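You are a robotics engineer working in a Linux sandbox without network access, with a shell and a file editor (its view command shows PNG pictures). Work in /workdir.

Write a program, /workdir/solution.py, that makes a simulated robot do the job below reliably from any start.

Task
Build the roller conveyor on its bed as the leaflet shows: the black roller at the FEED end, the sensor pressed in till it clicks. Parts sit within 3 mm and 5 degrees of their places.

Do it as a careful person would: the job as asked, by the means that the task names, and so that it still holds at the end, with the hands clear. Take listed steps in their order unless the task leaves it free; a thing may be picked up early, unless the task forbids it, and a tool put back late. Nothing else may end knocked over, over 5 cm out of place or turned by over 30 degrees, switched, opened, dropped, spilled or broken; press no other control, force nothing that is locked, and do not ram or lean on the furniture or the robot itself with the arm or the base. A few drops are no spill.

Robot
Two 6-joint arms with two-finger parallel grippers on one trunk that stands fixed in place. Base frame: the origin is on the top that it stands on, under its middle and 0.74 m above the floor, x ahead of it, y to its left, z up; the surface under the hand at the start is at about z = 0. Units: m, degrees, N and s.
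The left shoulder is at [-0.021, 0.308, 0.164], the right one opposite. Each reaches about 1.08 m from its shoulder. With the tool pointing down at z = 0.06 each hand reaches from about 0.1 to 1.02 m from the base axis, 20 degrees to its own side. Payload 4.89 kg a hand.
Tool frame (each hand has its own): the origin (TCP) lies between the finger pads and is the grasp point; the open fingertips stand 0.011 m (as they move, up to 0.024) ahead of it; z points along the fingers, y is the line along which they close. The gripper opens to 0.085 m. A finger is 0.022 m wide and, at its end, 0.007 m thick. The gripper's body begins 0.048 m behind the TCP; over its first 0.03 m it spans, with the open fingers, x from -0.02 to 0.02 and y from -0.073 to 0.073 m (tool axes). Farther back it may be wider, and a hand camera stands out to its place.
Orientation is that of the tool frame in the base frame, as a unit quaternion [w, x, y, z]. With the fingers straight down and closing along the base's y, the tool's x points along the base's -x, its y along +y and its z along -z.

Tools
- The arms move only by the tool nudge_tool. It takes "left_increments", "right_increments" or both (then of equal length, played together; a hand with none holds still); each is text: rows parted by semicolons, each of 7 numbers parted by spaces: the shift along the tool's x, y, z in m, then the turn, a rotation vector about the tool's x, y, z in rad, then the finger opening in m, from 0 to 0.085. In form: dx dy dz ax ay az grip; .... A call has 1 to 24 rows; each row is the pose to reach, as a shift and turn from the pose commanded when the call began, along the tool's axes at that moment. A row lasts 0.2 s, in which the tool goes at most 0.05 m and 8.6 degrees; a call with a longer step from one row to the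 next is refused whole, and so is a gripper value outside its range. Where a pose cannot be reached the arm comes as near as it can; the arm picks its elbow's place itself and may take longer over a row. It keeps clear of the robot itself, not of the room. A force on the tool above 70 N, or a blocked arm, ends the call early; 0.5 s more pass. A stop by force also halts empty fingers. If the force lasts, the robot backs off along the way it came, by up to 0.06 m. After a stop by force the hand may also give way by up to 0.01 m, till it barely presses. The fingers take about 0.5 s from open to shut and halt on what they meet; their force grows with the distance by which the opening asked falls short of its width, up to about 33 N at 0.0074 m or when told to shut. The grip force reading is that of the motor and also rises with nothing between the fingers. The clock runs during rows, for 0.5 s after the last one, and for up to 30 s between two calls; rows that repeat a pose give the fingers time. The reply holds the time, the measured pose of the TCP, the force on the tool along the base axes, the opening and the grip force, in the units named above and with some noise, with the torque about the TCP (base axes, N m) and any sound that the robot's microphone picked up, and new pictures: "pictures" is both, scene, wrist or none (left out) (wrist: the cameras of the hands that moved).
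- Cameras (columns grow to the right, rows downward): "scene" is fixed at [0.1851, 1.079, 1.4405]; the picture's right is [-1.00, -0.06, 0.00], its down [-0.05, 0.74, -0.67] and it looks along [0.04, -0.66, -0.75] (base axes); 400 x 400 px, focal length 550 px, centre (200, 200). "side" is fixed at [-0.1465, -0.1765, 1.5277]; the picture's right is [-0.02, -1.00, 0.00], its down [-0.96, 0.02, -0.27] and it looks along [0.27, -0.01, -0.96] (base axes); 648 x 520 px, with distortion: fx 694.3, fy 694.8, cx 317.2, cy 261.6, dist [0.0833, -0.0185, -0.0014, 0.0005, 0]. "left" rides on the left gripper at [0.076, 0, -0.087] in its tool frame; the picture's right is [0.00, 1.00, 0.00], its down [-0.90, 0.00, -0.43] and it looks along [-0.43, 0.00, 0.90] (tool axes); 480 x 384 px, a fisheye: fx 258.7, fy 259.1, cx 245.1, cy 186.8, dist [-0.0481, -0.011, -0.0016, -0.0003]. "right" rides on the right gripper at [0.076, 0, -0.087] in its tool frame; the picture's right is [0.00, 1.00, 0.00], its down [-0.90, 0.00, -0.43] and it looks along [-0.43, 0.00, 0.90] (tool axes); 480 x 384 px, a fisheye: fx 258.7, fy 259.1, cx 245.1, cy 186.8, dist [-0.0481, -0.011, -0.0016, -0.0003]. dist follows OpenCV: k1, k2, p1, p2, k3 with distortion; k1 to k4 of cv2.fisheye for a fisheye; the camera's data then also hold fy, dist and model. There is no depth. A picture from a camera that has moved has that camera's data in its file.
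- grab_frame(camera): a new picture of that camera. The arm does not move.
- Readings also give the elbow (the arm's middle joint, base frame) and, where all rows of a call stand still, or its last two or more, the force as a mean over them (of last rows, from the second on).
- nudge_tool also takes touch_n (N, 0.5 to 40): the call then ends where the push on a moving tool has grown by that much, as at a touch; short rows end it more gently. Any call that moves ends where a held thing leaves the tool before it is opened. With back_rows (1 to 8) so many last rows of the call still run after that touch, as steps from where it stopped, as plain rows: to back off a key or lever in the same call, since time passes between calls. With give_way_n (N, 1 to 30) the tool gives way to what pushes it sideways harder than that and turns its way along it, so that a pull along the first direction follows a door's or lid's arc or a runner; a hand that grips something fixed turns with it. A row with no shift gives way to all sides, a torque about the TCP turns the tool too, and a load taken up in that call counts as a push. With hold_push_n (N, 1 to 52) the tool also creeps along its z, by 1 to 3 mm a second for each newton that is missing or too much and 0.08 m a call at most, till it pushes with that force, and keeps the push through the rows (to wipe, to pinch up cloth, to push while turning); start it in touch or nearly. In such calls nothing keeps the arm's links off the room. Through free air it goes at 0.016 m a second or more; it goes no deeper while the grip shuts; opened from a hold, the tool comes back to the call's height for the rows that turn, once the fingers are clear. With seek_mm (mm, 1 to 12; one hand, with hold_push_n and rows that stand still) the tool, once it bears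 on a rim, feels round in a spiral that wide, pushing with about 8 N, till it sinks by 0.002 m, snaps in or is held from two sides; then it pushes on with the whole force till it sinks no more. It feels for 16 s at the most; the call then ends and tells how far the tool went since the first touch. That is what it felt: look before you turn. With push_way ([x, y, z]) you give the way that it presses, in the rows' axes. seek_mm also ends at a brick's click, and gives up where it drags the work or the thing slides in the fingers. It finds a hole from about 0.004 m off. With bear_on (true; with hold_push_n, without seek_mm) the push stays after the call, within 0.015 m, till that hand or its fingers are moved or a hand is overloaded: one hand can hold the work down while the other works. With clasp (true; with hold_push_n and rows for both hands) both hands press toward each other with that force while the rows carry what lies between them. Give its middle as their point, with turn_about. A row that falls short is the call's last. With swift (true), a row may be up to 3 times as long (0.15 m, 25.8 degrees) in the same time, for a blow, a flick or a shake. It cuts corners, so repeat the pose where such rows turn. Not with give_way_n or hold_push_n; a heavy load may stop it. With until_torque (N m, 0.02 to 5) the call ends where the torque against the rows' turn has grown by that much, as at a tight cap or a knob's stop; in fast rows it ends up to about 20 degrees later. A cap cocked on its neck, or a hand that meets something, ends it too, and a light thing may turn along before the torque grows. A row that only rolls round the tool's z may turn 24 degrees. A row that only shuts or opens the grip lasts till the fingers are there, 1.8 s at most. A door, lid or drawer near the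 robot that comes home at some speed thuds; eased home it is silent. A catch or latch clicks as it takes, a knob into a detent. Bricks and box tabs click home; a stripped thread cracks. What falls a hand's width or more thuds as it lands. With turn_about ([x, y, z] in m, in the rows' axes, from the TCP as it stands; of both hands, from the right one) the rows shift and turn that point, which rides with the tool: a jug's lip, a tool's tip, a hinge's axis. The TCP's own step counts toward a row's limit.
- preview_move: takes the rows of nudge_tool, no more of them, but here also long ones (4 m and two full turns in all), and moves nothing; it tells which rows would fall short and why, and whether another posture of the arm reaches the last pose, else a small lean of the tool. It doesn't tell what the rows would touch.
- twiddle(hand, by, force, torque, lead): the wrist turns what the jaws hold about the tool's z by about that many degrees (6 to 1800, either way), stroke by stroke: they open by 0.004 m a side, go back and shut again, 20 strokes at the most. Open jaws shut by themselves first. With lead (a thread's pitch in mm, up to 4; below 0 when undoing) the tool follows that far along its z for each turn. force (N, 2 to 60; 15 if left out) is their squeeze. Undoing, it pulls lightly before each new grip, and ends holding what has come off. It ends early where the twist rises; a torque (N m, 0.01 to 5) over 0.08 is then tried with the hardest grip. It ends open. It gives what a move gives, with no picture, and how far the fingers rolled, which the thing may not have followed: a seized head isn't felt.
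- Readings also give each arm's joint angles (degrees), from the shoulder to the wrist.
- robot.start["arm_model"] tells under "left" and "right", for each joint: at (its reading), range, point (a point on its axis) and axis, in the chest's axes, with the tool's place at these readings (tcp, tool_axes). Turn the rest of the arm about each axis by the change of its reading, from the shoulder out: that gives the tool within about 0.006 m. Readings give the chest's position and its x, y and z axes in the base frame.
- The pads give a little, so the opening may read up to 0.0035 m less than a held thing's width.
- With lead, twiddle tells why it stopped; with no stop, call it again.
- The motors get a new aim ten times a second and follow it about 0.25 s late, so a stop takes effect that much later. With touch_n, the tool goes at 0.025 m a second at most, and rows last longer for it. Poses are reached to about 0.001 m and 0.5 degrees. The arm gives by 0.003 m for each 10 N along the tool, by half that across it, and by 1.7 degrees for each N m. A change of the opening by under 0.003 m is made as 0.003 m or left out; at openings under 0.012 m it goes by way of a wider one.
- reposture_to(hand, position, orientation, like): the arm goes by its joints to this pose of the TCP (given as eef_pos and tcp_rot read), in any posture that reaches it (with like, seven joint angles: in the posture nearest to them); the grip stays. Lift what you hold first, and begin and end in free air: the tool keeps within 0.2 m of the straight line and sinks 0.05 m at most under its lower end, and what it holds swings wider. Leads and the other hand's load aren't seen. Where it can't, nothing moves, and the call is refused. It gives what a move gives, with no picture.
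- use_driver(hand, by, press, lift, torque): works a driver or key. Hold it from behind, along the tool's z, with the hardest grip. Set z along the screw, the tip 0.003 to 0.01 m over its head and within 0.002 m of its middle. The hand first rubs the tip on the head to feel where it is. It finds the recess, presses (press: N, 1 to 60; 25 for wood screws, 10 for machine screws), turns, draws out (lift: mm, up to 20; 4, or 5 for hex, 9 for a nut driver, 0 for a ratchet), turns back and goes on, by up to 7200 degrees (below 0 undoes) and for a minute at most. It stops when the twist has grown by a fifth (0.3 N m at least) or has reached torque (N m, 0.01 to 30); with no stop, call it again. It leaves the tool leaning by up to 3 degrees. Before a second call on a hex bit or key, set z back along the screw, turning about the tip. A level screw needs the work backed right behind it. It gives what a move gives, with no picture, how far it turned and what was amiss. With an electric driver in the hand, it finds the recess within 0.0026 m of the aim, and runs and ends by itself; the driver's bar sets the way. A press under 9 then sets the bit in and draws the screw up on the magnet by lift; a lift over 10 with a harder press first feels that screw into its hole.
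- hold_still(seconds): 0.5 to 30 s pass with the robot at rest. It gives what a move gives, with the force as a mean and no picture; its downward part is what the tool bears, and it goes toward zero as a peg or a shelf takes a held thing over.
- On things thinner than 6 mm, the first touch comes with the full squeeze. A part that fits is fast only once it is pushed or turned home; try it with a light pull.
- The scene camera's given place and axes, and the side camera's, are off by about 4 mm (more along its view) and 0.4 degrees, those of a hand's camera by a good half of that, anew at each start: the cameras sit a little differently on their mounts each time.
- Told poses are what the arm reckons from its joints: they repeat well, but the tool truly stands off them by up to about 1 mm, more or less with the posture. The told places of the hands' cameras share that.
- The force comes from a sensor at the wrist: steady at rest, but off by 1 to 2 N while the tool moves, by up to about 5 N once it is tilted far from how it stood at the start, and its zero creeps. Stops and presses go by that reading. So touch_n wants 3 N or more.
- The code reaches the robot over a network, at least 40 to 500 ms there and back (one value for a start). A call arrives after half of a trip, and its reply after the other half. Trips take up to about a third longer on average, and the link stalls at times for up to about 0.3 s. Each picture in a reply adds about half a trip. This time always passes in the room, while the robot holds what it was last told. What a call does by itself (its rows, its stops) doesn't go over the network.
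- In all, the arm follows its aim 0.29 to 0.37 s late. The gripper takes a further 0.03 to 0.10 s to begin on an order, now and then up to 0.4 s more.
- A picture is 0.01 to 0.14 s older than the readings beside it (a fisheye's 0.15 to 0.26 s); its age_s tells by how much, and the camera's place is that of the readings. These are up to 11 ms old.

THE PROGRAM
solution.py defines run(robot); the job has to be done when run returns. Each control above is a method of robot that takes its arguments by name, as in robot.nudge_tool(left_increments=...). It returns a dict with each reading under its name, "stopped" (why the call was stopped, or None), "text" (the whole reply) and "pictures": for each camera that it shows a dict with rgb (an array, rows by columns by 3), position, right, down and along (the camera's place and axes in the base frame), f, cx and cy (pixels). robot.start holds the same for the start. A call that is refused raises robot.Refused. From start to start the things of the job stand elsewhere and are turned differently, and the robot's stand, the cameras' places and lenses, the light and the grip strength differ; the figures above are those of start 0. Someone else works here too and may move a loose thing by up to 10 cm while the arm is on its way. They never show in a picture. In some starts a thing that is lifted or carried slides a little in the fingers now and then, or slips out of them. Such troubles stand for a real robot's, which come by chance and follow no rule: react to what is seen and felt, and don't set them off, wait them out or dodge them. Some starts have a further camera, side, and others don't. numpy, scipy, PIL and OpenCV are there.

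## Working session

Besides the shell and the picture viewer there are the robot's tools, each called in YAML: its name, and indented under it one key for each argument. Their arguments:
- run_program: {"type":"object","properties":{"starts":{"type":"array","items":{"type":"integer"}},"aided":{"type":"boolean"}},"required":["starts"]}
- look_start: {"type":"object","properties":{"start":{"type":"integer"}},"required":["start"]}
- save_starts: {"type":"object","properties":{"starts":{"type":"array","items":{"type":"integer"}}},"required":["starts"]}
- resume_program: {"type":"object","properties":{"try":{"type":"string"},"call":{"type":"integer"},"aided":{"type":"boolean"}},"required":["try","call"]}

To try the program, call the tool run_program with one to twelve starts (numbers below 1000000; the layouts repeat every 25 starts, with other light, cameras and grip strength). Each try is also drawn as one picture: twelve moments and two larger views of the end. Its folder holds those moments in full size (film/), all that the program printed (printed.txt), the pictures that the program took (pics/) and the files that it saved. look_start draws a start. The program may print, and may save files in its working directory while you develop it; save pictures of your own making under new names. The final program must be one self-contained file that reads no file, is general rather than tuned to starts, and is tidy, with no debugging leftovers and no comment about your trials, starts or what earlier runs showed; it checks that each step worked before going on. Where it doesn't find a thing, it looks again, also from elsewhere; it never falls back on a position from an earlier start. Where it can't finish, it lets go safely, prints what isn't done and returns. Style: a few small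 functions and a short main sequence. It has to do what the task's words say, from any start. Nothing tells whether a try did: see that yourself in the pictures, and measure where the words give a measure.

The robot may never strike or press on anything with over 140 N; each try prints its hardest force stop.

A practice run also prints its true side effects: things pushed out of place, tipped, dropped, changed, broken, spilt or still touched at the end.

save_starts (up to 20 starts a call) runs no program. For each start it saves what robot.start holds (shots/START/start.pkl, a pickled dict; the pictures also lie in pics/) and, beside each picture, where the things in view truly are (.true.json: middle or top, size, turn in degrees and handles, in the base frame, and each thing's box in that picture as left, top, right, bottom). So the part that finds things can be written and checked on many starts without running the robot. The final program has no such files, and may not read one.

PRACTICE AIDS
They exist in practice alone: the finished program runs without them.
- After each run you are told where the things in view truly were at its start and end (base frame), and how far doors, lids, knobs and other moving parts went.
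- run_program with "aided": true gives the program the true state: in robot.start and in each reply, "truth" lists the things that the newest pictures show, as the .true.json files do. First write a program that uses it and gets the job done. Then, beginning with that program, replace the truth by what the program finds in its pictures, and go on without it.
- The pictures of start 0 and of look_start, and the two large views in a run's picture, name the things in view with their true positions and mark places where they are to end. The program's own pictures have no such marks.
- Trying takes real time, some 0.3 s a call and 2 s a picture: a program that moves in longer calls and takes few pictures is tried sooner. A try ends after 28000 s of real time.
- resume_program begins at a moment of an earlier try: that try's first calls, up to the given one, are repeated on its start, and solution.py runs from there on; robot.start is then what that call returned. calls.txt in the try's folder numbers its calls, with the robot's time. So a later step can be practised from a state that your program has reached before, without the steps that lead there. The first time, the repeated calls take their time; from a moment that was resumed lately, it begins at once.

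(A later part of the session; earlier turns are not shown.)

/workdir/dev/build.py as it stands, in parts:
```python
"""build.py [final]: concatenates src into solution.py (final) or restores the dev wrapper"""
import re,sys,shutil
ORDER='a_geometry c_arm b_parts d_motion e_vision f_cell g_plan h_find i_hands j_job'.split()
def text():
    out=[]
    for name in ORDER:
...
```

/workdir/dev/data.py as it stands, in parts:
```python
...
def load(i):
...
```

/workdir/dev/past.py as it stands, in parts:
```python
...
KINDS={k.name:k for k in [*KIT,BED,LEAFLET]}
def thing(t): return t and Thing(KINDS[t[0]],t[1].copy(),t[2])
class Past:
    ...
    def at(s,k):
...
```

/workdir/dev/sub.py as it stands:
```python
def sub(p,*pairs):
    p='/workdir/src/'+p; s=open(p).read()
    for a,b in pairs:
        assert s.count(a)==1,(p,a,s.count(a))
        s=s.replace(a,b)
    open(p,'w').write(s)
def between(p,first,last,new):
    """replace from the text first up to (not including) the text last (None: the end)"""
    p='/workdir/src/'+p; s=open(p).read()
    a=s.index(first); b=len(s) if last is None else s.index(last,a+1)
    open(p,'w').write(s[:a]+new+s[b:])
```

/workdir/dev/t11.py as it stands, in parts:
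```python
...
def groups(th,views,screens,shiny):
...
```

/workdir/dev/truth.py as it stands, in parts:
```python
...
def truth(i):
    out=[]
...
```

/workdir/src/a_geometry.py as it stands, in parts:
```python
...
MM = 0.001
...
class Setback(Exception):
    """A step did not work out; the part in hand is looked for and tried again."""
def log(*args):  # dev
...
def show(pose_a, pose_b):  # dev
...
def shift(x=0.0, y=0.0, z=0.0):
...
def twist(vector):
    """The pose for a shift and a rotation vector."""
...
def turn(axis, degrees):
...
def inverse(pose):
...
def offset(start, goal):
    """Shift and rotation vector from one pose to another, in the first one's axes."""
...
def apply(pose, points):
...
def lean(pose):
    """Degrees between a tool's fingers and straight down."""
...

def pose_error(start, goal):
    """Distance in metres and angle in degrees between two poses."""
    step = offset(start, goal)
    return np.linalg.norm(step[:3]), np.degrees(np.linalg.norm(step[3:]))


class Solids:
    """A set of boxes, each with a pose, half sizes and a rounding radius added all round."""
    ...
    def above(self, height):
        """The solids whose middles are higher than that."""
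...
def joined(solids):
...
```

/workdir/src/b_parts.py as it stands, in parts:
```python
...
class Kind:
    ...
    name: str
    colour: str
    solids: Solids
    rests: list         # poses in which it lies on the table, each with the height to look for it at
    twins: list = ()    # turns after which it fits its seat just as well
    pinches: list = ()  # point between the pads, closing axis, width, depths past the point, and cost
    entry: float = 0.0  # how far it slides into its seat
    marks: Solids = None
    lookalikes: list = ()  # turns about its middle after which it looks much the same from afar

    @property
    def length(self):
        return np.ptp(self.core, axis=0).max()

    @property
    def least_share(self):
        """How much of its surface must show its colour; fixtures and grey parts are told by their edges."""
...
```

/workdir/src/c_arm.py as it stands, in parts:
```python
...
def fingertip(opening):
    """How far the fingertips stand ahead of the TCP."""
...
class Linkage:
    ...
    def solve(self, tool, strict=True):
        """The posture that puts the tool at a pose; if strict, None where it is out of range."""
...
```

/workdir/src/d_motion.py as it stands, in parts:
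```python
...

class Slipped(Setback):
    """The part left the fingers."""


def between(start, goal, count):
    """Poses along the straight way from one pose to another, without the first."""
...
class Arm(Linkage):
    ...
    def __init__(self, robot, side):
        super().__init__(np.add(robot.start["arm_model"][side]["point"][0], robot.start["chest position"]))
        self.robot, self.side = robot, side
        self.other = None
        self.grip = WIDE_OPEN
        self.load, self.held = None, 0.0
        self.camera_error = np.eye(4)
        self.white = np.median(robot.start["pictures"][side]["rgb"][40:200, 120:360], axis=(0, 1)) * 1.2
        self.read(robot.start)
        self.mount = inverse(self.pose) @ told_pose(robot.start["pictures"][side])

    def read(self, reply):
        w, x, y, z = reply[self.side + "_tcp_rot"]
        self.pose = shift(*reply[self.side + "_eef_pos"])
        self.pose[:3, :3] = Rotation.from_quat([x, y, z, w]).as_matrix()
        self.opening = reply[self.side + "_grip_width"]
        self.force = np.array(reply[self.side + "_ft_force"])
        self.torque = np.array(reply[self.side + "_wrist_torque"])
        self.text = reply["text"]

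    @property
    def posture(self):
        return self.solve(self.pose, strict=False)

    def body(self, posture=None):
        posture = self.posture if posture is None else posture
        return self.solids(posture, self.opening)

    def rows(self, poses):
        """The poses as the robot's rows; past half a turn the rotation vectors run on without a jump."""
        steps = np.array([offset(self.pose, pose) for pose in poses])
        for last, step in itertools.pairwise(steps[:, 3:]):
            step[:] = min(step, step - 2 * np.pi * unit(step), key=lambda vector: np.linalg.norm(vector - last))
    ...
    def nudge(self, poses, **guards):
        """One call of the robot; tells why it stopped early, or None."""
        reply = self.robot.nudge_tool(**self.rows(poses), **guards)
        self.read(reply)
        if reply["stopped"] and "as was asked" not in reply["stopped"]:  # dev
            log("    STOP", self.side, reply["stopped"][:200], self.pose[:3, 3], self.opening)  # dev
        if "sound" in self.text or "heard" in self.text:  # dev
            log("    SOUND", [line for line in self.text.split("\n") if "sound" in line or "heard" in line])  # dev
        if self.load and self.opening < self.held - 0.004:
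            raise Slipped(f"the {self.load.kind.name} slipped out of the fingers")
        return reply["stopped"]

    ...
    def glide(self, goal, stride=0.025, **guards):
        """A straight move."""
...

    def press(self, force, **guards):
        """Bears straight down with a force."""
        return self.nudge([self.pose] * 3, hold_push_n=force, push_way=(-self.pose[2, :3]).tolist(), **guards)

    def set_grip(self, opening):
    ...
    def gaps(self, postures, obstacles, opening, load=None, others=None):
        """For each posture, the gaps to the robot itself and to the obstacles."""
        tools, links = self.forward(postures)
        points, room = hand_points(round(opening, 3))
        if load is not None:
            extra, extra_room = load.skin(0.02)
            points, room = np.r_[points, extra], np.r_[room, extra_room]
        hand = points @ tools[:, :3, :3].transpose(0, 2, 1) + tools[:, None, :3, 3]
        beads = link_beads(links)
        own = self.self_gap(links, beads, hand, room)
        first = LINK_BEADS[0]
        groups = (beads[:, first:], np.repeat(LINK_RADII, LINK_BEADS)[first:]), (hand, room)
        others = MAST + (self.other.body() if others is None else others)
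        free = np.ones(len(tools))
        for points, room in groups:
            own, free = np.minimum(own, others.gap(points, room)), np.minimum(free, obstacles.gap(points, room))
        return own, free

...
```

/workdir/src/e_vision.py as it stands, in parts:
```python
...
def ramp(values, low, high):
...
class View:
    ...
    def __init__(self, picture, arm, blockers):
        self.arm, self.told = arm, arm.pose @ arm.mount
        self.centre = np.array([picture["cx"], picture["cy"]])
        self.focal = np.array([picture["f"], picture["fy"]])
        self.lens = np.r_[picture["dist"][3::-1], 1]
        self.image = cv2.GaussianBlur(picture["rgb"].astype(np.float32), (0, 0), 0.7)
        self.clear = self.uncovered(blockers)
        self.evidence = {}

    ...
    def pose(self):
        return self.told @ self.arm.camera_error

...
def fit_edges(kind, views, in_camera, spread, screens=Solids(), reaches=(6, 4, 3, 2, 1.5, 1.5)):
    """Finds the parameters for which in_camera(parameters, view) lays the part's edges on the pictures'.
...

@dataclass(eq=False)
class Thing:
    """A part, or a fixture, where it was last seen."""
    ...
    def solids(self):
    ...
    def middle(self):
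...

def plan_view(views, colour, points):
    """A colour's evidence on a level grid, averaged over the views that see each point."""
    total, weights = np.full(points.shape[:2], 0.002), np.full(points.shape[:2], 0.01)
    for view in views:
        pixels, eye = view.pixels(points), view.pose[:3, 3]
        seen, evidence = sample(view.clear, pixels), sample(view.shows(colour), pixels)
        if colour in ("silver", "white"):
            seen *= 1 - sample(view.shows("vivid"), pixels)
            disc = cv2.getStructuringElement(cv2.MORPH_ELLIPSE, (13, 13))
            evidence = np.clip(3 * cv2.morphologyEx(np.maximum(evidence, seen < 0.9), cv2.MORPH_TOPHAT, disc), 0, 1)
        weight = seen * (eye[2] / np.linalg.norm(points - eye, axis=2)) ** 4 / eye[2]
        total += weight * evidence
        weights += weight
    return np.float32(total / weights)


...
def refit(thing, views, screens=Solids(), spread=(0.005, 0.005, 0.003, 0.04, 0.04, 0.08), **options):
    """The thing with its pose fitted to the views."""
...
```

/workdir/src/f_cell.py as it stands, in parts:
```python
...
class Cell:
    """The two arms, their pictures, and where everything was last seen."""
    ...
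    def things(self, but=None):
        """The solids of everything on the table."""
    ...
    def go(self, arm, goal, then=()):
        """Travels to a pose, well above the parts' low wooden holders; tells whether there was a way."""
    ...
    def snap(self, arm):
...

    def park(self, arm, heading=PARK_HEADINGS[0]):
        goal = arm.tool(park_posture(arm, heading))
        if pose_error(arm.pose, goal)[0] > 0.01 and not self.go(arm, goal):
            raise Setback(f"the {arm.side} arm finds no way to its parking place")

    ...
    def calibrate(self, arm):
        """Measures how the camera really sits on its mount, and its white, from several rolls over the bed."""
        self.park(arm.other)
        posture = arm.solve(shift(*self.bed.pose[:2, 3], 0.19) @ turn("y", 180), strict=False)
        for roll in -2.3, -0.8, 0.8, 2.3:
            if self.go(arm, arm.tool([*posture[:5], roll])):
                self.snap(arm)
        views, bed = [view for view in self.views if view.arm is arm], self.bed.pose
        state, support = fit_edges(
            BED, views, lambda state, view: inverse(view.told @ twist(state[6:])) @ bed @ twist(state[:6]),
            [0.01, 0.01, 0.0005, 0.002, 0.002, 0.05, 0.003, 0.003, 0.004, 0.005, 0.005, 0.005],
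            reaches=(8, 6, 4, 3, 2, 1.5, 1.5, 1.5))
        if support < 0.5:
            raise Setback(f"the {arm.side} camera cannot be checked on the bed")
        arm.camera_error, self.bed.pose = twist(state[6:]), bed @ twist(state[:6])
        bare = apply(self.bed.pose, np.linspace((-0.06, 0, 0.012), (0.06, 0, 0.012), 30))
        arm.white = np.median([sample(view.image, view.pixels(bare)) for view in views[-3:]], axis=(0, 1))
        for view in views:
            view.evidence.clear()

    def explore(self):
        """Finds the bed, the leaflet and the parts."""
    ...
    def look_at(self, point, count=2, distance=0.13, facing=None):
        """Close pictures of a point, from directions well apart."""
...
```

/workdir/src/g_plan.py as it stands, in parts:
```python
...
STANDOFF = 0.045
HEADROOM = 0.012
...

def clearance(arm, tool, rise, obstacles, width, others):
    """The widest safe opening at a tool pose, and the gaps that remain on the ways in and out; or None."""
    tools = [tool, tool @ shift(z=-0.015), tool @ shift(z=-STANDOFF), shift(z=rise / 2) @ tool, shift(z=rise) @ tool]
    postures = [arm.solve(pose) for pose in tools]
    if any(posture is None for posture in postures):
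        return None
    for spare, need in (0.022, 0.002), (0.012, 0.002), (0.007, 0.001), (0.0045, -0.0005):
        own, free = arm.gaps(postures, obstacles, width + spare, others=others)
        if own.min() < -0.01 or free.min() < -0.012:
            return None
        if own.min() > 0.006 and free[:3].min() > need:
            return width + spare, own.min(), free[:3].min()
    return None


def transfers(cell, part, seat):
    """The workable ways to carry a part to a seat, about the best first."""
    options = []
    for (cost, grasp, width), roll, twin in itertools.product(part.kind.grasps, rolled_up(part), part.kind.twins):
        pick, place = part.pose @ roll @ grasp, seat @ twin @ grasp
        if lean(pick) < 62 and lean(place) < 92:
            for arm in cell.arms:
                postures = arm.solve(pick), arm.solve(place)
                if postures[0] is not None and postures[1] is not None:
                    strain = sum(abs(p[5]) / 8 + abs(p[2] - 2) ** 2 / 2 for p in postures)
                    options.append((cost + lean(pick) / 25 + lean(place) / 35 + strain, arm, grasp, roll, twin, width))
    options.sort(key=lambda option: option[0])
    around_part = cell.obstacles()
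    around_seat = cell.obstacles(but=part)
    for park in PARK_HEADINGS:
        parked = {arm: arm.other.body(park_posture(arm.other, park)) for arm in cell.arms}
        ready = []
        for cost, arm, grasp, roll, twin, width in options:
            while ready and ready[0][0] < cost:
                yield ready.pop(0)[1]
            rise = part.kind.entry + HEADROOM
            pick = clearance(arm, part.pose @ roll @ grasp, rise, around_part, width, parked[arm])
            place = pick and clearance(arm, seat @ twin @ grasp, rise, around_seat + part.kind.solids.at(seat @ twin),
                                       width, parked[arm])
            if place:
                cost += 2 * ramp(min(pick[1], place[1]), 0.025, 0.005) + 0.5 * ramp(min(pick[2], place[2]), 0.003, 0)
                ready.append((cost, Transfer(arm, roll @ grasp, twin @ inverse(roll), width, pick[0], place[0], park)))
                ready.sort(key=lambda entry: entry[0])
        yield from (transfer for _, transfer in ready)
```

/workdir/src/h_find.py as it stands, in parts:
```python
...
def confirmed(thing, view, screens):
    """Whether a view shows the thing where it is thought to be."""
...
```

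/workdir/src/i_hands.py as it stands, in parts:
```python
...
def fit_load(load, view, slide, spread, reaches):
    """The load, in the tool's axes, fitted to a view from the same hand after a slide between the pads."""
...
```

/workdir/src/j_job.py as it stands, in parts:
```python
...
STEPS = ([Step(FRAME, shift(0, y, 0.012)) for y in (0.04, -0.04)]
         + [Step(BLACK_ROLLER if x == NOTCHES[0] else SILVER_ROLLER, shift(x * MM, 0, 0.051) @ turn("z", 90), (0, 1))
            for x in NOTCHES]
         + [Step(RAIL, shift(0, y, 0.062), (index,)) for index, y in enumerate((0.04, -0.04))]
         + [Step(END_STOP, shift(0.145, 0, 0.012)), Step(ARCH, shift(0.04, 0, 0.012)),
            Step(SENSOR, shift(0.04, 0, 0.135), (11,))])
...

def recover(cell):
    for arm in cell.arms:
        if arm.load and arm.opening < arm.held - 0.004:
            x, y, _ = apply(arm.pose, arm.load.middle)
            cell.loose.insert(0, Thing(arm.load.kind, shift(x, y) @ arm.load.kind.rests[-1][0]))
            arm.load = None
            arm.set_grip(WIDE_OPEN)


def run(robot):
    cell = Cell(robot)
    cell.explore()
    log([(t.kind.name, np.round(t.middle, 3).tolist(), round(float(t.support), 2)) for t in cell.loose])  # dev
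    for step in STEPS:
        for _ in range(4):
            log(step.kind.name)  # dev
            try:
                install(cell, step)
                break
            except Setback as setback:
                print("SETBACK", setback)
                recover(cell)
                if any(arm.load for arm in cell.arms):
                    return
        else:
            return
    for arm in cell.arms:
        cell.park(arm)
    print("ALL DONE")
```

```bash
cd /workdir/dev; cat > t17.py <<'EOF'
"""calibration with different priors on the bed's height"""
from past import *
np.set_printoptions(precision=2,suppress=True,linewidth=200)
for run in sys.argv[1:]:
    P=Past(run)
    ks=[k for k in P.keys if P.S[k]['caller'] in('survey','calibrate')]
    k0=[k for k in ks if P.S[k]['caller']=='calibrate'][0]
    for a in P.cell.arms:
        old=offset(np.eye(4),a.camera_error)*[1000,1000,1000,57.3,57.3,57.3]
        print(run,a.side,'used',old)
        views=[P.at(k)[2] for k in ks if P.S[k]['side']==a.side]
        bed=P.at(k0)[0].bed.pose
        flat=shift(*bed[:2,3])@turn('z',np.degrees(np.arctan2(bed[1,0],bed[0,0])))
        print('  first bed',bed[:3,3]*1000)
        for name,b,z,t in ('as is',bed,0.0005,0.002),('flat',flat,1e-6,1e-6),('flat .2',flat,0.0002,0.0005):
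            state,sup=fit_edges(BED,views,lambda state, view: inverse(view.told @ twist(state[6:])) @ b @ twist(state[:6]),
              [0.01, 0.01, z,t,t, 0.05, 0.003, 0.003, 0.004, 0.005, 0.005, 0.005],reaches=(8, 6, 4, 3, 2, 1.5, 1.5, 1.5))
            print('  ',name,(b@twist(state[:6]))[:3,3]*1000,state[3:5]*57.3,state[6:]*[1000,1000,1000,57.3,57.3,57.3],round(sup,3))
EOF
python t17.py 017_start0 017_start2 016_start17
```

```text
017_start0 left used [ 0.96  1.    2.9   0.18  0.09 -0.05]
  first bed [ 307.49 -251.81    1.91]
   as is [ 309.98 -250.3     1.31] [ 0.02 -0.23] [ 0.9   1.54  2.07  0.22  0.1  -0.02] 0.797
   flat [ 309.97 -250.18    0.  ] [0. 0.] [ 0.86  0.57  3.27  0.13  0.12 -0.05] 0.793
   flat .2 [ 309.98 -250.18    0.01] [0.   0.01] [ 0.86  0.58  3.25  0.14  0.12 -0.05] 0.793
017_start0 right used [ 1.16  2.04 -0.7  -0.13 -0.06  0.18]
  first bed [ 307.49 -251.81    1.91]
   as is [ 309.84 -249.85    0.57] [ 0.03 -0.22] [ 1.17  2.05 -0.7  -0.13 -0.06  0.18] 0.81
   flat [ 309.84 -249.69   -0.  ] [0. 0.] [ 1.28  1.6  -0.26 -0.18 -0.08  0.18] 0.821
   flat .2 [ 309.83 -249.7    -0.1 ] [0.01 0.  ] [ 1.3   1.53 -0.19 -0.19 -0.08  0.18] 0.821
017_start2 left used [ 0.41  2.47  2.08 -0.26 -0.07 -0.14]
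  first bed [ 305.87 -251.78   -1.82]
   as is [ 310.62 -250.18   -1.37] [0.13 0.15] [ 0.41  2.3   2.22 -0.28 -0.07 -0.14] 0.802
   flat [ 310.61 -250.13   -0.  ] [0. 0.] [ 0.2   3.15  1.16 -0.22 -0.05 -0.08] 0.818
   flat .2 [ 310.61 -250.13   -0.  ] [0.   0.01] [ 0.21  3.17  1.19 -0.22 -0.05 -0.08] 0.817
017_start2 right used [-0.34  2.4  -2.38 -0.1   0.05  0.19]
  first bed [ 305.87 -251.78   -1.82]
   as is [ 309.35 -250.63   -1.54] [0.12 0.04] [-0.31  2.39 -2.42 -0.1   0.04  0.18] 0.794
   flat [ 309.34 -250.7    -0.  ] [-0. -0.] [-0.31  3.56 -3.59  0.02  0.04  0.17] 0.796
   flat .2 [ 309.33 -250.69   -0.16] [-0.   -0.01] [-0.3   3.45 -3.47  0.01  0.04  0.17] 0.793
016_start17 left used [-2.43  0.18  0.86 -0.16  0.02 -0.11]
  first bed [307.74  52.4   -1.69]
   as is [310.36  50.88  -1.1 ] [-0.07  0.05] [-1.89  0.04  0.93 -0.1  -0.12 -0.32] 0.806
   flat [310.39  51.11  -0.  ] [0. 0.] [-2.01  0.81  0.09 -0.04 -0.09 -0.29] 0.8
   flat .2 [310.39  51.1   -0.02] [0.   0.01] [-2.01  0.8   0.11 -0.04 -0.09 -0.29] 0.8
016_start17 right used [-0.6   2.74  3.21 -0.05 -0.05  0.29]
  first bed [307.74  52.4   -1.69]
   as is [310.25  49.91  -1.3 ] [-0.12  0.01] [-0.32  3.21  3.72  0.02 -0.07  0.33] 0.751
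   flat [310.26  49.98  -0.  ] [0. 0.] [-0.35  3.9   2.71  0.06 -0.06  0.29] 0.751
   flat .2 [310.26  49.99  -0.07] [0.   0.01] [-0.33  3.86  2.76  0.05 -0.06  0.29] 0.751
```

```bash
cd /workdir/dev; python - <<'EOF'
from sub import *
sub('f_cell.py',("""        views, bed = [view for view in self.views if view.arm is arm], self.bed.pose
""","""        views = [view for view in self.views if view.arm is arm]
        bed = shift(*self.bed.pose[:2, 3]) @ turn("z", heading_of(self.bed.pose))
"""),("[0.01, 0.01, 0.0005, 0.002, 0.002, 0.05, 0.003","[0.01, 0.01, 1e-6, 1e-6, 1e-6, 0.05, 0.003"))
sub('a_geometry.py',("def pose_error(","""def heading_of(pose):
    \"\"\"Degrees from the base's x axis to the pose's, seen from above.\"\"\"
    return np.degrees(np.arctan2(pose[1, 0], pose[0, 0]))


def pose_error("""))
EOF
cd ..; python - <<'EOF'
import sys; sys.path.insert(0,'dev')
from truth import truth
print({(t['name'],t['centre'][2]) for i in range(25) for t in truth(i) if t['name'] in('conveyor bed','guide rail','counting sensor')})
EOF
cd dev; cat > t18.py <<'EOF'
"""in-hand fits against the recomputed pick prior, under the new calibration"""
from past import *
np.set_printoptions(precision=1,suppress=True,linewidth=200)
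def recal(P):
    ks=[k for k in P.keys if P.S[k]['caller'] in('survey','calibrate')]
    k0=[k for k in ks if P.S[k]['caller']=='calibrate'][0]; beds={}
    for a in P.cell.arms:
        views=[P.at(k)[2] for k in ks if P.S[k]['side']==a.side]
        bed=P.at(k0)[0].bed.pose; b=shift(*bed[:2,3])@turn('z',heading_of(bed)); a.camera_error=np.eye(4)
        state,sup=fit_edges(BED,views,lambda state, view: inverse(view.told @ twist(state[6:])) @ b @ twist(state[:6]),
              [0.01, 0.01, 1e-6,1e-6,1e-6, 0.05, 0.003, 0.003, 0.004, 0.005, 0.005, 0.005],reaches=(8, 6, 4, 3, 2, 1.5, 1.5, 1.5))
        a.camera_error=twist(state[6:]); beds[a.side]=b@twist(state[:6])
    return beds
if __name__=='__main__':
  allr=[]
  for run in sys.argv[1:]:
    P=Past(run); recal(P); K=P.keys
    for i,k in enumerate(K):
        if P.S[k]['caller']=='pick' and i+2<len(K) and P.S[K[i+1]]['caller']=='measure_load':
            looks=[q for q in K[max(i-3,0):i] if P.S[q]['caller']=='look_at'][-2:]
            views=[P.at(q)[2] for q in looks]; c,arm,v=P.at(k)
            kind=KINDS[P.S[K[i+1]]['arms'][arm.side][2][0]]
            part=min([t for t in c.loose if t.kind is kind],key=lambda t:np.linalg.norm(t.middle-arm.pose[:3,3]))
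            seen=refit(part,[v,*views],c.things(but=part),spread=(0.003, 0.003, 0.002, 0.03, 0.03, 0.04))
            grip=[r for n,kw,r in P.calls[k:K[i+1]] if n=='nudge_tool'][-2]; arm.read(grip)
            old=thing(P.S[K[i+1]]['arms'][arm.side][2])
            new=inverse(arm.pose)@seen.pose; m0=apply(inverse(old.pose),[0,0,0.012]); d=apply(new,m0)-[0,0,0.012]
            prior=Thing(kind,shift(d[0],0,d[2])@old.pose); out=[]
            for q in K[i+1:i+3]:
                c,arm,v=P.at(q); f=fit_load(prior,v,np.zeros(6),0.0005,(4,3,2,1.5))
                out.append(np.array(show(PADS,f.pose@inverse(prior.pose)@PADS))[[0,2,4]]); allr.append(out[-1])
            print(run,kind.name[:8].ljust(8),arm.side[0],'dz',round(seen.middle[2]*1000,1),*out)
  print('mean',np.mean(allr,0),'rms',np.sqrt(np.mean(np.square(allr),0)).round(2).tolist())
EOF
python t18.py 017_start0 017_start2
```

```text
{('guide rail', 0.008), ('conveyor bed', 0.012), ('counting sensor', 0.012)}
017_start0 side fra r dz 42.3 [-0.3 -0.2  0.4] [-0.2 -0.2  0.2]
017_start0 side fra r dz 41.7 [-0.2 -0.3  0.6] [-0.1 -0.3  0.5]
017_start0 black ro r dz 17.8 [-0.1  0.  -0.1] [-0.1  0.  -0.2]
017_start0 silver r r dz 18.3 [-0.3 -0.   0.1] [-0.   0.  -0.3]
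017_start0 silver r r dz 17.5 [-0.3 -0.2 -0. ] [-0.4 -0.4  0. ]
017_start0 silver r r dz 18.0 [-0.2 -0.1  0. ] [-0.2 -0.2  0.1]
017_start0 silver r r dz 11.5 [-0.1  0.   0. ] [-0.1  0.1  0.4]
017_start0 silver r r dz 15.0 [ 0.1 -0.  -0. ] [ 0.1 -0.1 -0. ]
017_start0 guide ra r dz 10.6 [-0.1 -0.  -0.1] [-0.1  0.  -0.2]
017_start0 guide ra r dz 8.7 [-0.  -0.1  0.2] [-0.  -0.1  0.2]
017_start0 end stop r dz 43.3 [-0.9 -0.3 -0.3] [-0.8 -0.3 -0.2]
017_start0 sensor a r dz 86.0 [-0.2  0.2 -0.1] [-0.3  0.3  0. ]
017_start0 sensor   l dz 11.8 [-0.7 -0.2 -0.1] [-0.4 -0.1 -0.2]
017_start2 side fra r dz 41.9 [-0.3  0.  -0.1] [-0.8 -0.5  0.5]
017_start2 side fra r dz 40.9 [ 0.4 -0.1 -0.1] [-0.5  0.1  0.1]
017_start2 black ro r dz 12.2 [-0.4 -0.2 -0.2] [-0.4 -0.2 -0.1]
017_start2 silver r r dz 17.5 [-0.3 -0.2 -0.2] [-0.3 -0.3 -0.3]
017_start2 silver r r dz 18.1 [-0.3 -0.2 -0.3] [-0.2 -0.2 -0.4]
017_start2 silver r r dz 18.8 [-0.3 -0.1 -0. ] [-0.2 -0.1 -0.2]
017_start2 silver r r dz 17.9 [-0.5 -0.2 -0.2] [-0.4 -0.3 -0.2]
017_start2 silver r l dz 12.4 [-0.  -0.  -0.1] [-0.1 -0.2 -0.3]
017_start2 guide ra r dz 8.3 [-0. -0.  0.] [-0. -0.  0.]
017_start2 guide ra r dz 8.7 [-0.  -0.1  0.2] [-0.  -0.1  0.2]
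017_start2 end stop r dz 44.4 [-0.6 -0.1 -0.2] [-0.5 -0.2 -0.1]
017_start2 sensor a r dz 81.5 [-0.   0.1 -0.1] [-0.3  0.   0.3]
017_start2 sensor   l dz 12.4 [-0.5 -0.2 -0.1] [-0.4 -0.3 -0.2]
mean [-0.2 -0.1 -0. ] rms [0.35, 0.19, 0.23]
```

```bash
cd /workdir/dev; cat > t19.py <<'EOF'
"""group realign against the bed alone"""
from t18 import *
class Group:
    marks=None
    def __init__(s,things): s.things=things; s.solids=joined(t.solids for t in things); s.core=np.array([t.middle for t in things])
    def outline(s,eye):
        L=[(t.pose,*t.kind.outline(apply(inverse(t.pose),eye))) for t in s.things]
        return np.concatenate([apply(p,a) for p,a,w in L]),np.concatenate([w@p[:3,:3].T for p,a,w in L])
import time
for run in sys.argv[1:]:
    P=Past(run); beds=recal(P); K=P.keys; print({s:(b[:3,3]*1000,heading_of(b)) for s,b in beds.items()})
    for i,k in enumerate(K[:-1]):
        if P.S[k]['caller']=='measure_load' and P.S[K[i+1]]['caller']=='check_seated':
            c,arm,v=P.at(k); bed=Thing(BED,beds[arm.side]); n=len(c.placed)
            things=[bed]+[Thing(s.kind,bed.pose@s.place) for s in STEPS[:n]]
            seat=bed.pose@STEPS[n].place; out=[]
            scr=arm.load.solids.at(arm.pose)+joined(t.solids for t in c.loose)
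            for off in (0,0),(0.002,-0.002):
                S=shift(*off); T=[Thing(t.kind,S@t.pose) for t in things]; spread=(0.0015, 0.0015, 0.0001, 0.0005, 0.0005, 0.005)
                t0=time.time(); g=refit(Thing(Group(T),np.eye(4)),[v],scr,spread,reaches=(4,3,2,1.5))
                b=refit(T[0],[v],scr+joined(t.solids for t in T[1:]),spread,reaches=(4,3,2,1.5))
                out+=[((g.pose@S@seat)[:2,3]-seat[:2,3])*1000,round(g.support,2),((b.pose@inverse(bed.pose)@seat)[:2,3]-seat[:2,3])*1000,round(b.support,2),'|']
            print(STEPS[n].kind.name[:8].ljust(8),arm.side[0],*out,round(time.time()-t0,2))
EOF
python t19.py 017_start0 017_start2
```

```text
{'left': (array([ 310. , -250.2,    0. ]), np.float64(-89.9413875937498)), 'right': (array([ 309.8, -249.7,   -0. ]), np.float64(-89.98286009345165))}
{'left': (array([ 310.6, -250.1,   -0. ]), np.float64(-89.95525021386372)), 'right': (array([ 309.3, -250.7,   -0. ]), np.float64(-90.01255238556026))}
```

```bash
cd /workdir/dev; python - <<'EOF'
from past import *
P=Past('017_start0'); print([(k,P.S[k]['caller']) for k in P.keys[16:30]])
EOF
sed -i "s/P.S\[K\[i+1\]\]\['caller'\]=='check_seated'/P.S[K[i+1]]['caller']=='<lambda>'/" t19.py; python t19.py 017_start0 017_start2
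```

```text
[(61, 'look_at'), (64, 'look_at'), (68, 'pick'), (73, 'measure_load'), (77, 'measure_load'), (83, '<lambda>'), (86, 'look_at'), (89, 'look_at'), (93, 'pick'), (98, 'measure_load'), (102, 'measure_load'), (108, '<lambda>'), (113, 'look_at'), (116, 'look_at')]
{'left': (array([ 310. , -250.2,    0. ]), np.float64(-89.9413875937498)), 'right': (array([ 309.8, -249.7,   -0. ]), np.float64(-89.98286009345165))}
side fra r [-0.  -0.6] 0.76 [-0.  -0.6] 0.76 | [ 0.  -0.7] 0.79 [ 0.  -0.7] 0.79 | 0.01
side fra r [ 0.1 -0.4] 0.83 [-0.1 -0.2] 0.78 | [ 0.1 -0.4] 0.83 [-0.1 -0.6] 0.79 | 0.02
black ro r [ 0.2 -0.5] 0.86 [ 0.5 -0.3] 0.81 | [ 0.2 -0.5] 0.86 [ 0.5 -0.3] 0.78 | 0.02
silver r r [-0.2 -0.3] 0.86 [ 0.1 -0.2] 0.8 | [-0.1 -0.3] 0.85 [ 0.1 -0.2] 0.79 | 0.04
silver r r [ 0.2 -0. ] 0.83 [0.5 0.1] 0.8 | [ 0.3 -0.1] 0.83 [0.6 0. ] 0.77 | 0.03
silver r r [0.3 0.4] 0.84 [0.6 0.5] 0.8 | [0.3 0.3] 0.84 [0.6 0.3] 0.76 | 0.03
silver r r [0.2 0.5] 0.83 [0.4 0.4] 0.81 | [0.2 0.4] 0.83 [0.5 0.3] 0.81 | 0.03
silver r r [0.2 0.6] 0.8 [0.2 0.3] 0.77 | [0.2 0.4] 0.81 [0.2 0.1] 0.74 | 0.04
guide ra r [-0.4 -0.4] 0.84 [-0.  0.] 0.74 | [-0.3 -0.4] 0.83 [ 0.3 -0.7] 0.7 | 0.03
guide ra r [ 0.5 -0.2] 0.81 [ 0.5 -0.6] 0.71 | [ 0.6 -0.2] 0.81 [ 0.3 -1.5] 0.7 | 0.03
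end stop r [0.7 0.6] 0.81 [0.6 0.1] 0.79 | [0.7 0.5] 0.81 [ 0.6 -0.1] 0.77 | 0.04
sensor a r [ 0.2 -0.2] 0.84 [0.2 0.2] 0.79 | [ 0.2 -0.2] 0.83 [0.3 0. ] 0.78 | 0.05
sensor   l [-0.2  0.7] 0.63 [0. 0.] 0.0 | [0.3 0.1] 0.61 [ 2. -2.] 0.0 | 0.03
{'left': (array([ 310.6, -250.1,   -0. ]), np.float64(-89.95525021386372)), 'right': (array([ 309.3, -250.7,   -0. ]), np.float64(-90.01255238556026))}
side fra r [-0.3  0.3] 0.81 [-0.3  0.3] 0.81 | [-0.3  0.1] 0.83 [-0.3  0.1] 0.83 | 0.01
side fra r [0.4 0.7] 0.77 [0.2 0.6] 0.77 | [0.5 0.6] 0.76 [0.2 0.3] 0.77 | 0.02
black ro r [1.4 0.2] 0.79 [0.6 0.3] 0.82 | [1.4 0.1] 0.79 [0.7 0.1] 0.83 | 0.03
silver r r [1.1 0.2] 0.78 [0.7 0.3] 0.81 | [1.2 0.1] 0.78 [0.7 0. ] 0.8 | 0.03
silver r r [0.9 0.5] 0.77 [0.6 0.1] 0.77 | [1.  0.4] 0.77 [ 0.6 -0.1] 0.79 | 0.03
silver r r [1. 1.] 0.78 [0.8 0.5] 0.77 | [1.  0.6] 0.73 [0.7 0. ] 0.75 | 0.03
silver r r [1.  1.2] 0.78 [0.6 0.9] 0.74 | [ 1.2 -0.9] 0.44 [0.6 0.7] 0.72 | 0.03
silver r l [0.1 1. ] 0.77 [-0.1  0.5] 0.76 | [0.2 0.9] 0.76 [-0.   0.4] 0.7 | 0.04
guide ra r [0.3 0.5] 0.81 [0.4 0.5] 0.88 | [0.3 0.5] 0.81 [ 0.5 -2. ] 0.79 | 0.04
guide ra r [0.1 0.9] 0.82 [-0.3 -0.8] 0.78 | [0.1 0.8] 0.82 [ 0.2 -1.8] 0.75 | 0.04
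end stop r [0.5 1.7] 0.83 [0.6 0.9] 0.72 | [ 0.4 -1.8] 0.62 [ 0.7 -0.3] 0.62 | 0.04
sensor a r [0.4 0.6] 0.81 [0.4 0.7] 0.86 | [0.4 0.5] 0.81 [0.4 0.5] 0.83 | 0.05
sensor   l [0.6 0.2] 0.77 [-0.  0.] 0.0 | [0.6 0.1] 0.78 [ 2. -2.] 0.0 | 0.03
```

```bash
cd /workdir/dev; python - <<'EOF'
from sub import *
sub('d_motion.py',
("""        self.text = reply["text"]
""","""        self.sounds += [line for line in reply["text"].split("\\n") if line.startswith("heard")]
"""),
("""        self.load, self.held = None, 0.0
""","""        self.load, self.held = None, 0.0
        self.sounds = []
"""),
("""        if "sound" in self.text or "heard" in self.text:  # dev
            log("    SOUND", [line for line in self.text.split("\\n") if "sound" in line or "heard" in line])  # dev
""","""        for line in reply["text"].split("\\n"):  # dev
            if "heard" in line or "leant" in line or "struck" in line:  # dev
                log("    NOTE", line)  # dev
"""),
("""        free = np.ones(len(tools))
""","""        free = (beads[:, first:, 2] - groups[0][1]).min(1) - LINK_FLOOR
"""),
("class Slipped(Setback):","LINK_FLOOR = 0.04\n\n\nclass Slipped(Setback):"))
sub('e_vision.py',("def plan_view(",'''class Group:
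    """Things that are fitted together, as one rigid part."""
    marks = None

    def __init__(self, things):
        self.things = things
        self.solids = joined(thing.solids for thing in things)
        self.core = np.array([thing.middle for thing in things])

    def outline(self, eye):
        lines = [(thing.pose, *thing.kind.outline(apply(inverse(thing.pose), eye))) for thing in self.things]
        return (np.concatenate([apply(pose, points) for pose, points, _ in lines]),
                np.concatenate([ways @ pose[:3, :3].T for pose, _, ways in lines]))


def plan_view('''))
EOF
cat > ../src/i_hands.py <<'EOF'
from h_find import *


# ---------------------------------------------------------------- picking and seating

SLIDE = 0.025
PADS = shift(z=0.012)
LEVEL = (0.0015, 0.0015, 1e-4, 5e-4, 5e-4, 0.005)


def fall_angle(tool):
    """Degrees, about the closing axis, from the fingers' direction to the way a load would slide."""
    return np.degrees(np.arctan2(-tool[2, 0], -tool[2, 2]))


def fit_load(load, view, fall, drop=0.0, pitch=0.0, reaches=(4, 3, 2, 1.5)):
    """The load, in the tool's axes, fitted to a view from the same hand after a slide between the pads."""
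    axes = PADS @ turn("y", fall)
    rest = shift(z=drop) @ turn("y", pitch) @ inverse(axes) @ load.pose
    state, support = fit_edges(
        load.kind, [view], lambda state, view: inverse(view.pose) @ view.arm.pose @ axes @ twist(state) @ rest,
        (0.0004, 0.0004, 0.001, 0.005, 0.01, 0.008), reaches=reaches)
    return Thing(load.kind, axes @ twist(state) @ rest, support, [view])


def measure_load(cell, arm):
    """Finds, in a new picture, where the load sits in the fingers; the less change that takes, the likelier."""
    view, load = cell.snap(arm), arm.load
    falls = [fall_angle(arm.pose)]
    falls += [fall for fall in (fall_angle(last.tool) for last in load.views) if abs(fall - falls[0]) > 20]

    def merit(entry):
        fall, fit = entry
        slide = offset(PADS @ turn("y", fall), fit.pose @ inverse(load.pose) @ PADS @ turn("y", fall))
        return (fit.support - 0.06 * ramp(np.linalg.norm(slide[:3]), 0.0005, 0.003)
                - 0.1 * ramp(abs(slide[4]), 0.01, 0.05) - 0.1 * ramp(-slide[2], 0.001, 0.004))

    fits = [(fall, fit_load(load, view, fall, drop * MM, pitch, (5, 3, 2)))
            for fall in falls for drop in range(-3, 43, 3) for pitch in (0, -3, 3, -7, 7)]
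    fits = [(fall, fit_load(fit, view, fall, reaches=(3, 2, 1.5))) for fall, fit in sorted(fits, key=merit)[-5:]]
    arm.load = max((falls[0], fit_load(load, view, falls[0])), *fits, key=merit)[1]
    log("    in hand", show(PADS, arm.load.pose @ inverse(load.pose) @ PADS),  # dev
        f"support {arm.load.support:.2f} best {max(fit.support for _, fit in fits):.2f}")  # dev
    return view


def pick(cell, part, transfer):
    """From above the part: checks that it is still there, grips it and lifts it."""
    arm, view, screens = transfer.arm, cell.snap(transfer.arm), cell.things(but=part)
    seen = refit(part, [view, *part.views], screens, spread=(0.003, 0.003, 0.002, 0.03, 0.03, 0.04))
    log("    hover", show(part.pose, seen.pose), f"support {seen.support:.2f}")  # dev
    if not confirmed(seen, view, screens):
        raise Setback(f"the {part.kind.name} is no longer where it was seen")
    part.pose = seen.pose
    grasp = part.pose @ transfer.grasp
    arm.glide(grasp @ shift(z=-0.03), touch_n=6)
    arm.glide(grasp, stride=0.005, touch_n=6)
    log("    down", show(grasp, arm.pose), arm.force)  # dev
    if offset(arm.pose, grasp)[2] < 0.003:
        arm.set_grip(0)
    log("    grip", arm.opening, show(grasp, arm.pose), arm.force)  # dev
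    if not transfer.width - 0.004 < arm.opening < transfer.width + 0.002:
        let_go(arm, transfer.opening)
        raise Setback(f"the fingers did not get hold of the {part.kind.name}")
    cell.loose.remove(part)
    miss = offset(arm.pose, grasp)
    arm.load, arm.held = Thing(part.kind, shift(miss[0], 0, miss[2]) @ inverse(transfer.grasp)), arm.opening
    arm.origin = part.pose
    arm.glide(shift(z=part.kind.entry + HEADROOM + 0.006) @ grasp, stride=0.008)
    measure_load(cell, arm)


def let_go(arm, opening):
    arm.load = None
    arm.set_grip(opening)
    arm.glide(arm.pose @ shift(z=-STANDOFF), stride=0.015)


def lower(arm, goal):
    """Lowers the load into its seat, feeling round if it bears on a rim; tells whether it got there."""
    kind = arm.load.kind
    arm.glide(shift(z=kind.entry + HEADROOM + SLIDE) @ goal)
    if not arm.glide(shift(z=kind.entry + 0.004) @ goal, stride=0.004, touch_n=6):
        arm.glide(shift(z=-0.003) @ goal, stride=0.002, touch_n=6)
    log("    lowered", np.round((arm.pose[:3, 3] - goal[:3, 3]) * 1000, 1), arm.force)  # dev
    if arm.pose[2, 3] > goal[2, 3] + 0.003:
        arm.press(10)
        log("    pressed", np.round((arm.pose[:3, 3] - goal[:3, 3]) * 1000, 1), arm.force)  # dev
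    if arm.pose[2, 3] > goal[2, 3] + 0.004:
        arm.press(10, seek_mm=4)
        log("    sought", np.round((arm.pose[:3, 3] - goal[:3, 3]) * 1000, 1), arm.force, pose_error(arm.pose, goal)[1])  # dev
    return arm.pose[2, 3] < goal[2, 3] + kind.entry - 0.004


def realign(cell, views, screens=Solids()):
    """Corrects the pose of the bed, with all that stands on it, from some views."""
    things = [cell.bed, *cell.placed]
    screens = screens + joined(part.solids for part in cell.loose)
    seen = refit(Thing(Group(things), np.eye(4)), views, screens, LEVEL, reaches=(6, 4, 3, 2, 1.5))
    log("    bed", show(cell.bed.pose, seen.pose @ cell.bed.pose), f"{seen.support:.2f}")  # dev
    if seen.support > 0.55:
        for thing in things:
            thing.pose = seen.pose @ thing.pose


def seat_load(cell, step, arm, twin):
    """Carries the load to its seat and sets it in."""
    kind, rise = step.kind, step.kind.entry + HEADROOM + SLIDE
    for _ in range(4):
        goal = step.seat(cell) @ twin @ inverse(arm.load.pose)
        if not cell.go(arm, shift(z=rise) @ goal, then=[goal]):
            break
        realign(cell, [measure_load(cell, arm)], arm.load.solids.at(arm.pose))
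        goal = step.seat(cell) @ twin @ inverse(arm.load.pose)
        if lower(arm, goal):
            return
        arm.glide(shift(z=goal[2, 3] + rise - arm.pose[2, 3]) @ arm.pose, stride=0.006)
    raise Setback(f"the {kind.name} does not go into its seat")


def put_back(cell, arm):
    """Sets the load down where it came from, or else straight below, and lets go of it."""
    goal = arm.origin @ inverse(arm.load.pose)
    if cell.go(arm, shift(z=arm.load.kind.entry + HEADROOM + SLIDE) @ goal, then=[goal]):
        measure_load(cell, arm)
        lower(arm, arm.origin @ inverse(arm.load.pose))
    else:
        arm.glide(shift(z=-arm.pose[2, 3]) @ arm.pose, stride=0.005, touch_n=5)
    cell.loose.insert(0, Thing(arm.load.kind, arm.pose @ arm.load.pose))
    let_go(arm, arm.held + 0.012)


def is_at(cell, part, views):
    """Whether the views show a part within tolerance of its pose."""
    seen = refit(part, views, cell.things(but=part), spread=(0.0015, 0.0015, 0.001, 0.01, 0.01, 0.01))
    error = np.linalg.norm(apply(seen.pose, part.kind.core) - apply(part.pose, part.kind.core), axis=1).max()
    log("    placed", part.kind.name, show(part.pose, seen.pose), f"{error * 1000:.1f} support {seen.support:.2f}")  # dev
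    return seen.support > 0.5 and error < 0.0035


def check_seated(cell, step, arm, twin):
    """Looks at a part that was let go of; it counts as placed only if it is seen in its seat."""
    part = Thing(step.kind, step.seat(cell) @ twin)
    for look in (lambda: [cell.snap(arm)]), (lambda: cell.look_at(part.middle, distance=0.18)):
        views = look()
        realign(cell, views, part.solids)
        part.pose = step.seat(cell) @ twin
        if is_at(cell, part, views):
            cell.placed.append(refit(part, views, cell.things(), np.divide(LEVEL, 3), reaches=(3, 2, 1.5)))
            return
    cell.loose.insert(0, part)
    raise Setback(f"the {step.kind.name} is not in its seat")


def press_home(cell, sensor):
    """Bears on the sensor's top with closed fingers, harder and harder, until it clicks."""
    top = shift(*apply(sensor.pose, (0, 0, 0.015)))
    tools = [(arm, top @ turn("z", heading_of(sensor.pose) + yaw) @ turn("y", 180) @ shift(z=-fingertip(0)))
             for arm in cell.arms for yaw in (0, 90, 180, 270)]
    tools = [(arm, tool) for arm, tool in tools if arm.solve(tool) is not None]
    for arm, tool in sorted(tools, key=lambda entry: strain(entry[0].solve(entry[1]))):
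        cell.park(arm.other)
        if cell.go(arm, shift(z=0.03) @ tool, then=[tool]):
            arm.set_grip(0)
            arm.glide(shift(z=-0.004) @ tool, stride=0.003, touch_n=5)
            for force in 15, 22, 29, 36, 43:
                if not cell.heard("snap", "click"):
                    arm.press(force, rows=8)
            arm.glide(shift(z=STANDOFF) @ tool, stride=0.008)
            break
    if not cell.heard("snap", "click"):
        raise Setback("the sensor has not clicked")
EOF
python - <<'EOF'
from sub import *
sub('d_motion.py',('''    def press(self, force, **guards):''','''    def press(self, force, rows=3, **guards):'''),('[self.pose] * 3, hold_push_n','[self.pose] * rows, hold_push_n'),
 ("self.load, self.held = None, 0.0","self.load, self.held, self.origin = None, 0.0, None"))
sub('e_vision.py',("self.arm, self.told = arm, arm.pose @ arm.mount","self.arm, self.tool = arm, arm.pose"),
 ("        return self.told @ self.arm.camera_error","        return self.tool @ self.arm.mount @ self.arm.camera_error"))
sub('f_cell.py',("inverse(view.told @ twist(state[6:]))","inverse(view.tool @ arm.mount @ twist(state[6:]))"),
 ("    def park(self, arm,",'''    def heard(self, *words):
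        return any(word in sound for word in words for arm in self.arms for sound in arm.sounds)

    def park(self, arm,'''))
sub('i_hands.py',("inverse(view.pose) @ view.arm.pose @ axes","inverse(view.pose) @ view.tool @ axes"))
sub('g_plan.py',("""                    strain = sum(abs(p[5]) / 8 + abs(p[2] - 2) ** 2 / 2 for p in postures)
                    options.append((cost + lean(pick) / 25 + lean(place) / 35 + strain, arm, grasp, roll, twin, width))
""","""                    effort = cost + lean(pick) / 25 + lean(place) / 35 + sum(map(strain, postures))
                    options.append((effort, arm, grasp, roll, twin, width))
"""),("def clearance(",'''def strain(posture):
    """A cost for a far-turned wrist, and for an elbow that is stretched or folded."""
    return abs(posture[5]) / 8 + abs(posture[2] - 2) ** 2 / 2


def clearance('''))
between('j_job.py','def recover(',None,'''def recover(cell):
    """Empties the hands after a setback; a part that fell is looked for under the hand."""
    for arm in cell.arms:
        try:
            if arm.load and not arm.lost_load:
                put_back(cell, arm)
        except Setback as setback:
            print(setback)
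        if arm.load and arm.lost_load:
            x, y, _ = apply(arm.pose, arm.load.middle)
            cell.loose.insert(0, Thing(arm.load.kind, shift(x, y) @ arm.load.kind.rests[-1][0]))
            let_go(arm, arm.held + 0.012)


def persist(cell, action, *arguments):
    """Tries an action again after each setback, a few times."""
    for attempt in range(ATTEMPTS):
        try:
            return action(cell, *arguments)
        except Setback as setback:
            print(f"Setback: {setback}.")
            recover(cell)
            if attempt == ATTEMPTS - 1 or any(arm.load for arm in cell.arms):
                raise


def misplaced(cell):
    """The names of the parts that a last look does not show in their seats."""
    doubtful = list(cell.placed)
    for x in -0.08, 0.08, 0:
        if doubtful:
            views = cell.look_at(apply(cell.bed.pose, (x, 0, 0.05)), distance=0.22)
            realign(cell, views)
            doubtful = [part for part in doubtful if not is_at(cell, part, views)]
    return [part.kind.name for part in doubtful]


def run(robot):
    cell = Cell(robot)
    try:
        cell.explore()
        log([(t.kind.name, np.round(t.middle, 3).tolist(), round(float(t.support), 2)) for t in cell.loose])  # dev
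        for step in STEPS:
            log(step.kind.name)  # dev
            persist(cell, install, step)
        cell.forget_sounds() if False else None  # dev
        persist(cell, press_home, cell.placed[-1])
        wrong = misplaced(cell)
        print(f"Not seen in place: {', '.join(wrong)}." if wrong else "The conveyor is built and the sensor has clicked.")
    except (Setback, robot.Refused) as trouble:
        left = [step.kind.name for step in STEPS[len(cell.placed):]] + ["the sensor's click"]
        print(f"Stopped: {trouble}. Not done: {', '.join(left)}.")
    for arm in cell.arms:
        cell.park(arm)
''')
sub('j_job.py',("        cell.forget_sounds() if False else None  # dev\n",""),("@dataclass\nclass Step:","ATTEMPTS = 6\n\n\n@dataclass\nclass Step:"))
sub('d_motion.py',("        if self.load and self.opening < self.held - 0.004:","        if self.lost_load:"),
("    def body(self,",'''    @property
    def lost_load(self):
        return self.load is not None and self.opening < self.held - 0.004

    def body(self,'''))
EOF
sed -i 's/view.told @/view.tool @ a.mount @/' t18.py; grep -n "told\b" *.py ../src/*.py | head; cat mock.py | head -50; python build.py
```

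```text
data.py:42:    x,sup=fit_edges(BED,views,lambda x,v:inverse(v.told@twist(x[6:]))@bed@twist(x[:6]),[.01,.01,.0007,.002,.002,.05]+[.003]*3+[.005]*3,reaches=(8,6,4,3,2,1.5,1.5,1.5))
t10.py:17:            if mode=='B': v.told=arm.pose@arm.mount
t10.py:20:        f=lambda s,v: inverse(v.told@a.camera_error@twist(s[6:]))@bed@twist(s[:6])
t13.py:21:        v.told=told_pose(P.calls[k-1][2]['pictures'][arm.side])
t17.py:16:            state,sup=fit_edges(BED,views,lambda state, view: inverse(view.told @ twist(state[6:])) @ b @ twist(state[:6]),
../src/b_parts.py:28:        """How much of its surface must show its colour; fixtures and grey parts are told by their edges."""
import sys,pickle,copy; sys.path[:0]=['/workdir/src']
from a_geometry import *
class Mock:
    class Refused(Exception): pass
    def __init__(s,i):
        s.start=pickle.load(open(f'/workdir/shots/{i}/start.pkl','rb')); s.r={k:v for k,v in s.start.items() if k!='pictures'}; s.P={}; s.calls=0; s.rows=0
        for h in('left','right'):
            w,x,y,z=s.r[h+'_tcp_rot']; M=shift(*s.r[h+'_eef_pos']); M[:3,:3]=Rotation.from_quat([x,y,z,w]).as_matrix(); s.P[h]=M
    def nudge_tool(s,left_increments=None,right_increments=None,**kw):
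        s.calls+=1
        for h,t in(('left',left_increments),('right',right_increments)):
            if t is None: continue
            R=np.array([[float(v) for v in r.split()] for r in t.split(';')]); assert len(R)<=24; s.rows+=len(R)
            prev=np.eye(4)
            for r in R:
                d,a=pose_error(prev,twist(r[:6])); assert d<=0.05 and a<=8.6,(d,a); prev=twist(r[:6])
            M=s.P[h]=s.P[h]@prev; x,y,z,w=Rotation.from_matrix(M[:3,:3]).as_quat()
            s.r.update({h+'_eef_pos':list(M[:3,3]),h+'_tcp_rot':[w,x,y,z],h+'_grip_width':R[-1,6]})
        return dict(s.r,stopped=None,pictures={})
    def preview_move(s,**kw): return {'text':'every row is in reach'}
    def hold_still(s,seconds): return dict(s.r,stopped=None,pictures={})
    def grab_frame(s,camera):
        p=dict(s.start['pictures'][camera]); C=s.P[camera]@shift(0.076, 0, -0.087) @ turn("y", -25.4) @ turn("z", 90)
        p.update(position=C[:3,3],right=C[:3,0],down=C[:3,1],along=C[:3,2]); return {'pictures':{camera:p}}
wrapper
```

```bash
cd /workdir/dev; python - <<'EOF'
from sub import *
sub('i_hands.py',("    arm.origin = part.pose\n","    arm.origin = part.pose\n    for hand in cell.arms:\n        hand.sounds.clear()\n"))
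EOF
cat > brief.py <<'EOF'
"""brief.py RUN...: the notable lines of a run's print"""
import sys,re,glob
for run in sys.argv[1:]:
  for d in sorted(glob.glob(f'/workdir/runs/{run}*')):
    print('==',d.split('/')[-1]); step=''; k=''
    for l in open(d+'/printed.txt'):
        ks=re.findall(r'#(\d+)',l); k=ks[-1] if ks else k
        l=re.sub(r' +#\d+','',l).rstrip(); t=l.strip()
        if re.fullmatch(r'(side frame|black roller|silver roller|guide rail|end stop|sensor arch|sensor)',t): step=t; continue
        nums=[float(x) for x in re.findall(r'-?\d+\.\d*',t)]
        keep=True
        if t.startswith('in hand'): keep=max(map(abs,nums[:6]))>1.5 or nums[6]<0.55
        elif t.startswith('hover'): keep=max(map(abs,nums[:6]))>2.5
        elif t.startswith('bed'): keep=max(map(abs,nums[:6]))>1.6 or nums[6]<0.6
        elif t.startswith('placed'): keep=nums[6]>2.6 or nums[7]<0.55
        elif t.startswith('lowered'): keep=abs(nums[2])>2.5
        elif t.startswith('confirm'): keep=nums[0]<0.5
        elif t.startswith('down'): keep=max(map(abs,nums[:3]))>1.5
        elif t.startswith('look '): keep='[]' in t
        elif t.startswith(('grip','lookalikes','dot','[(','left lean','right lean')): keep=False
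        if keep: print(f'{k} [{step[:8]}]',t[:170])
EOF
```

```text
(no output)
```

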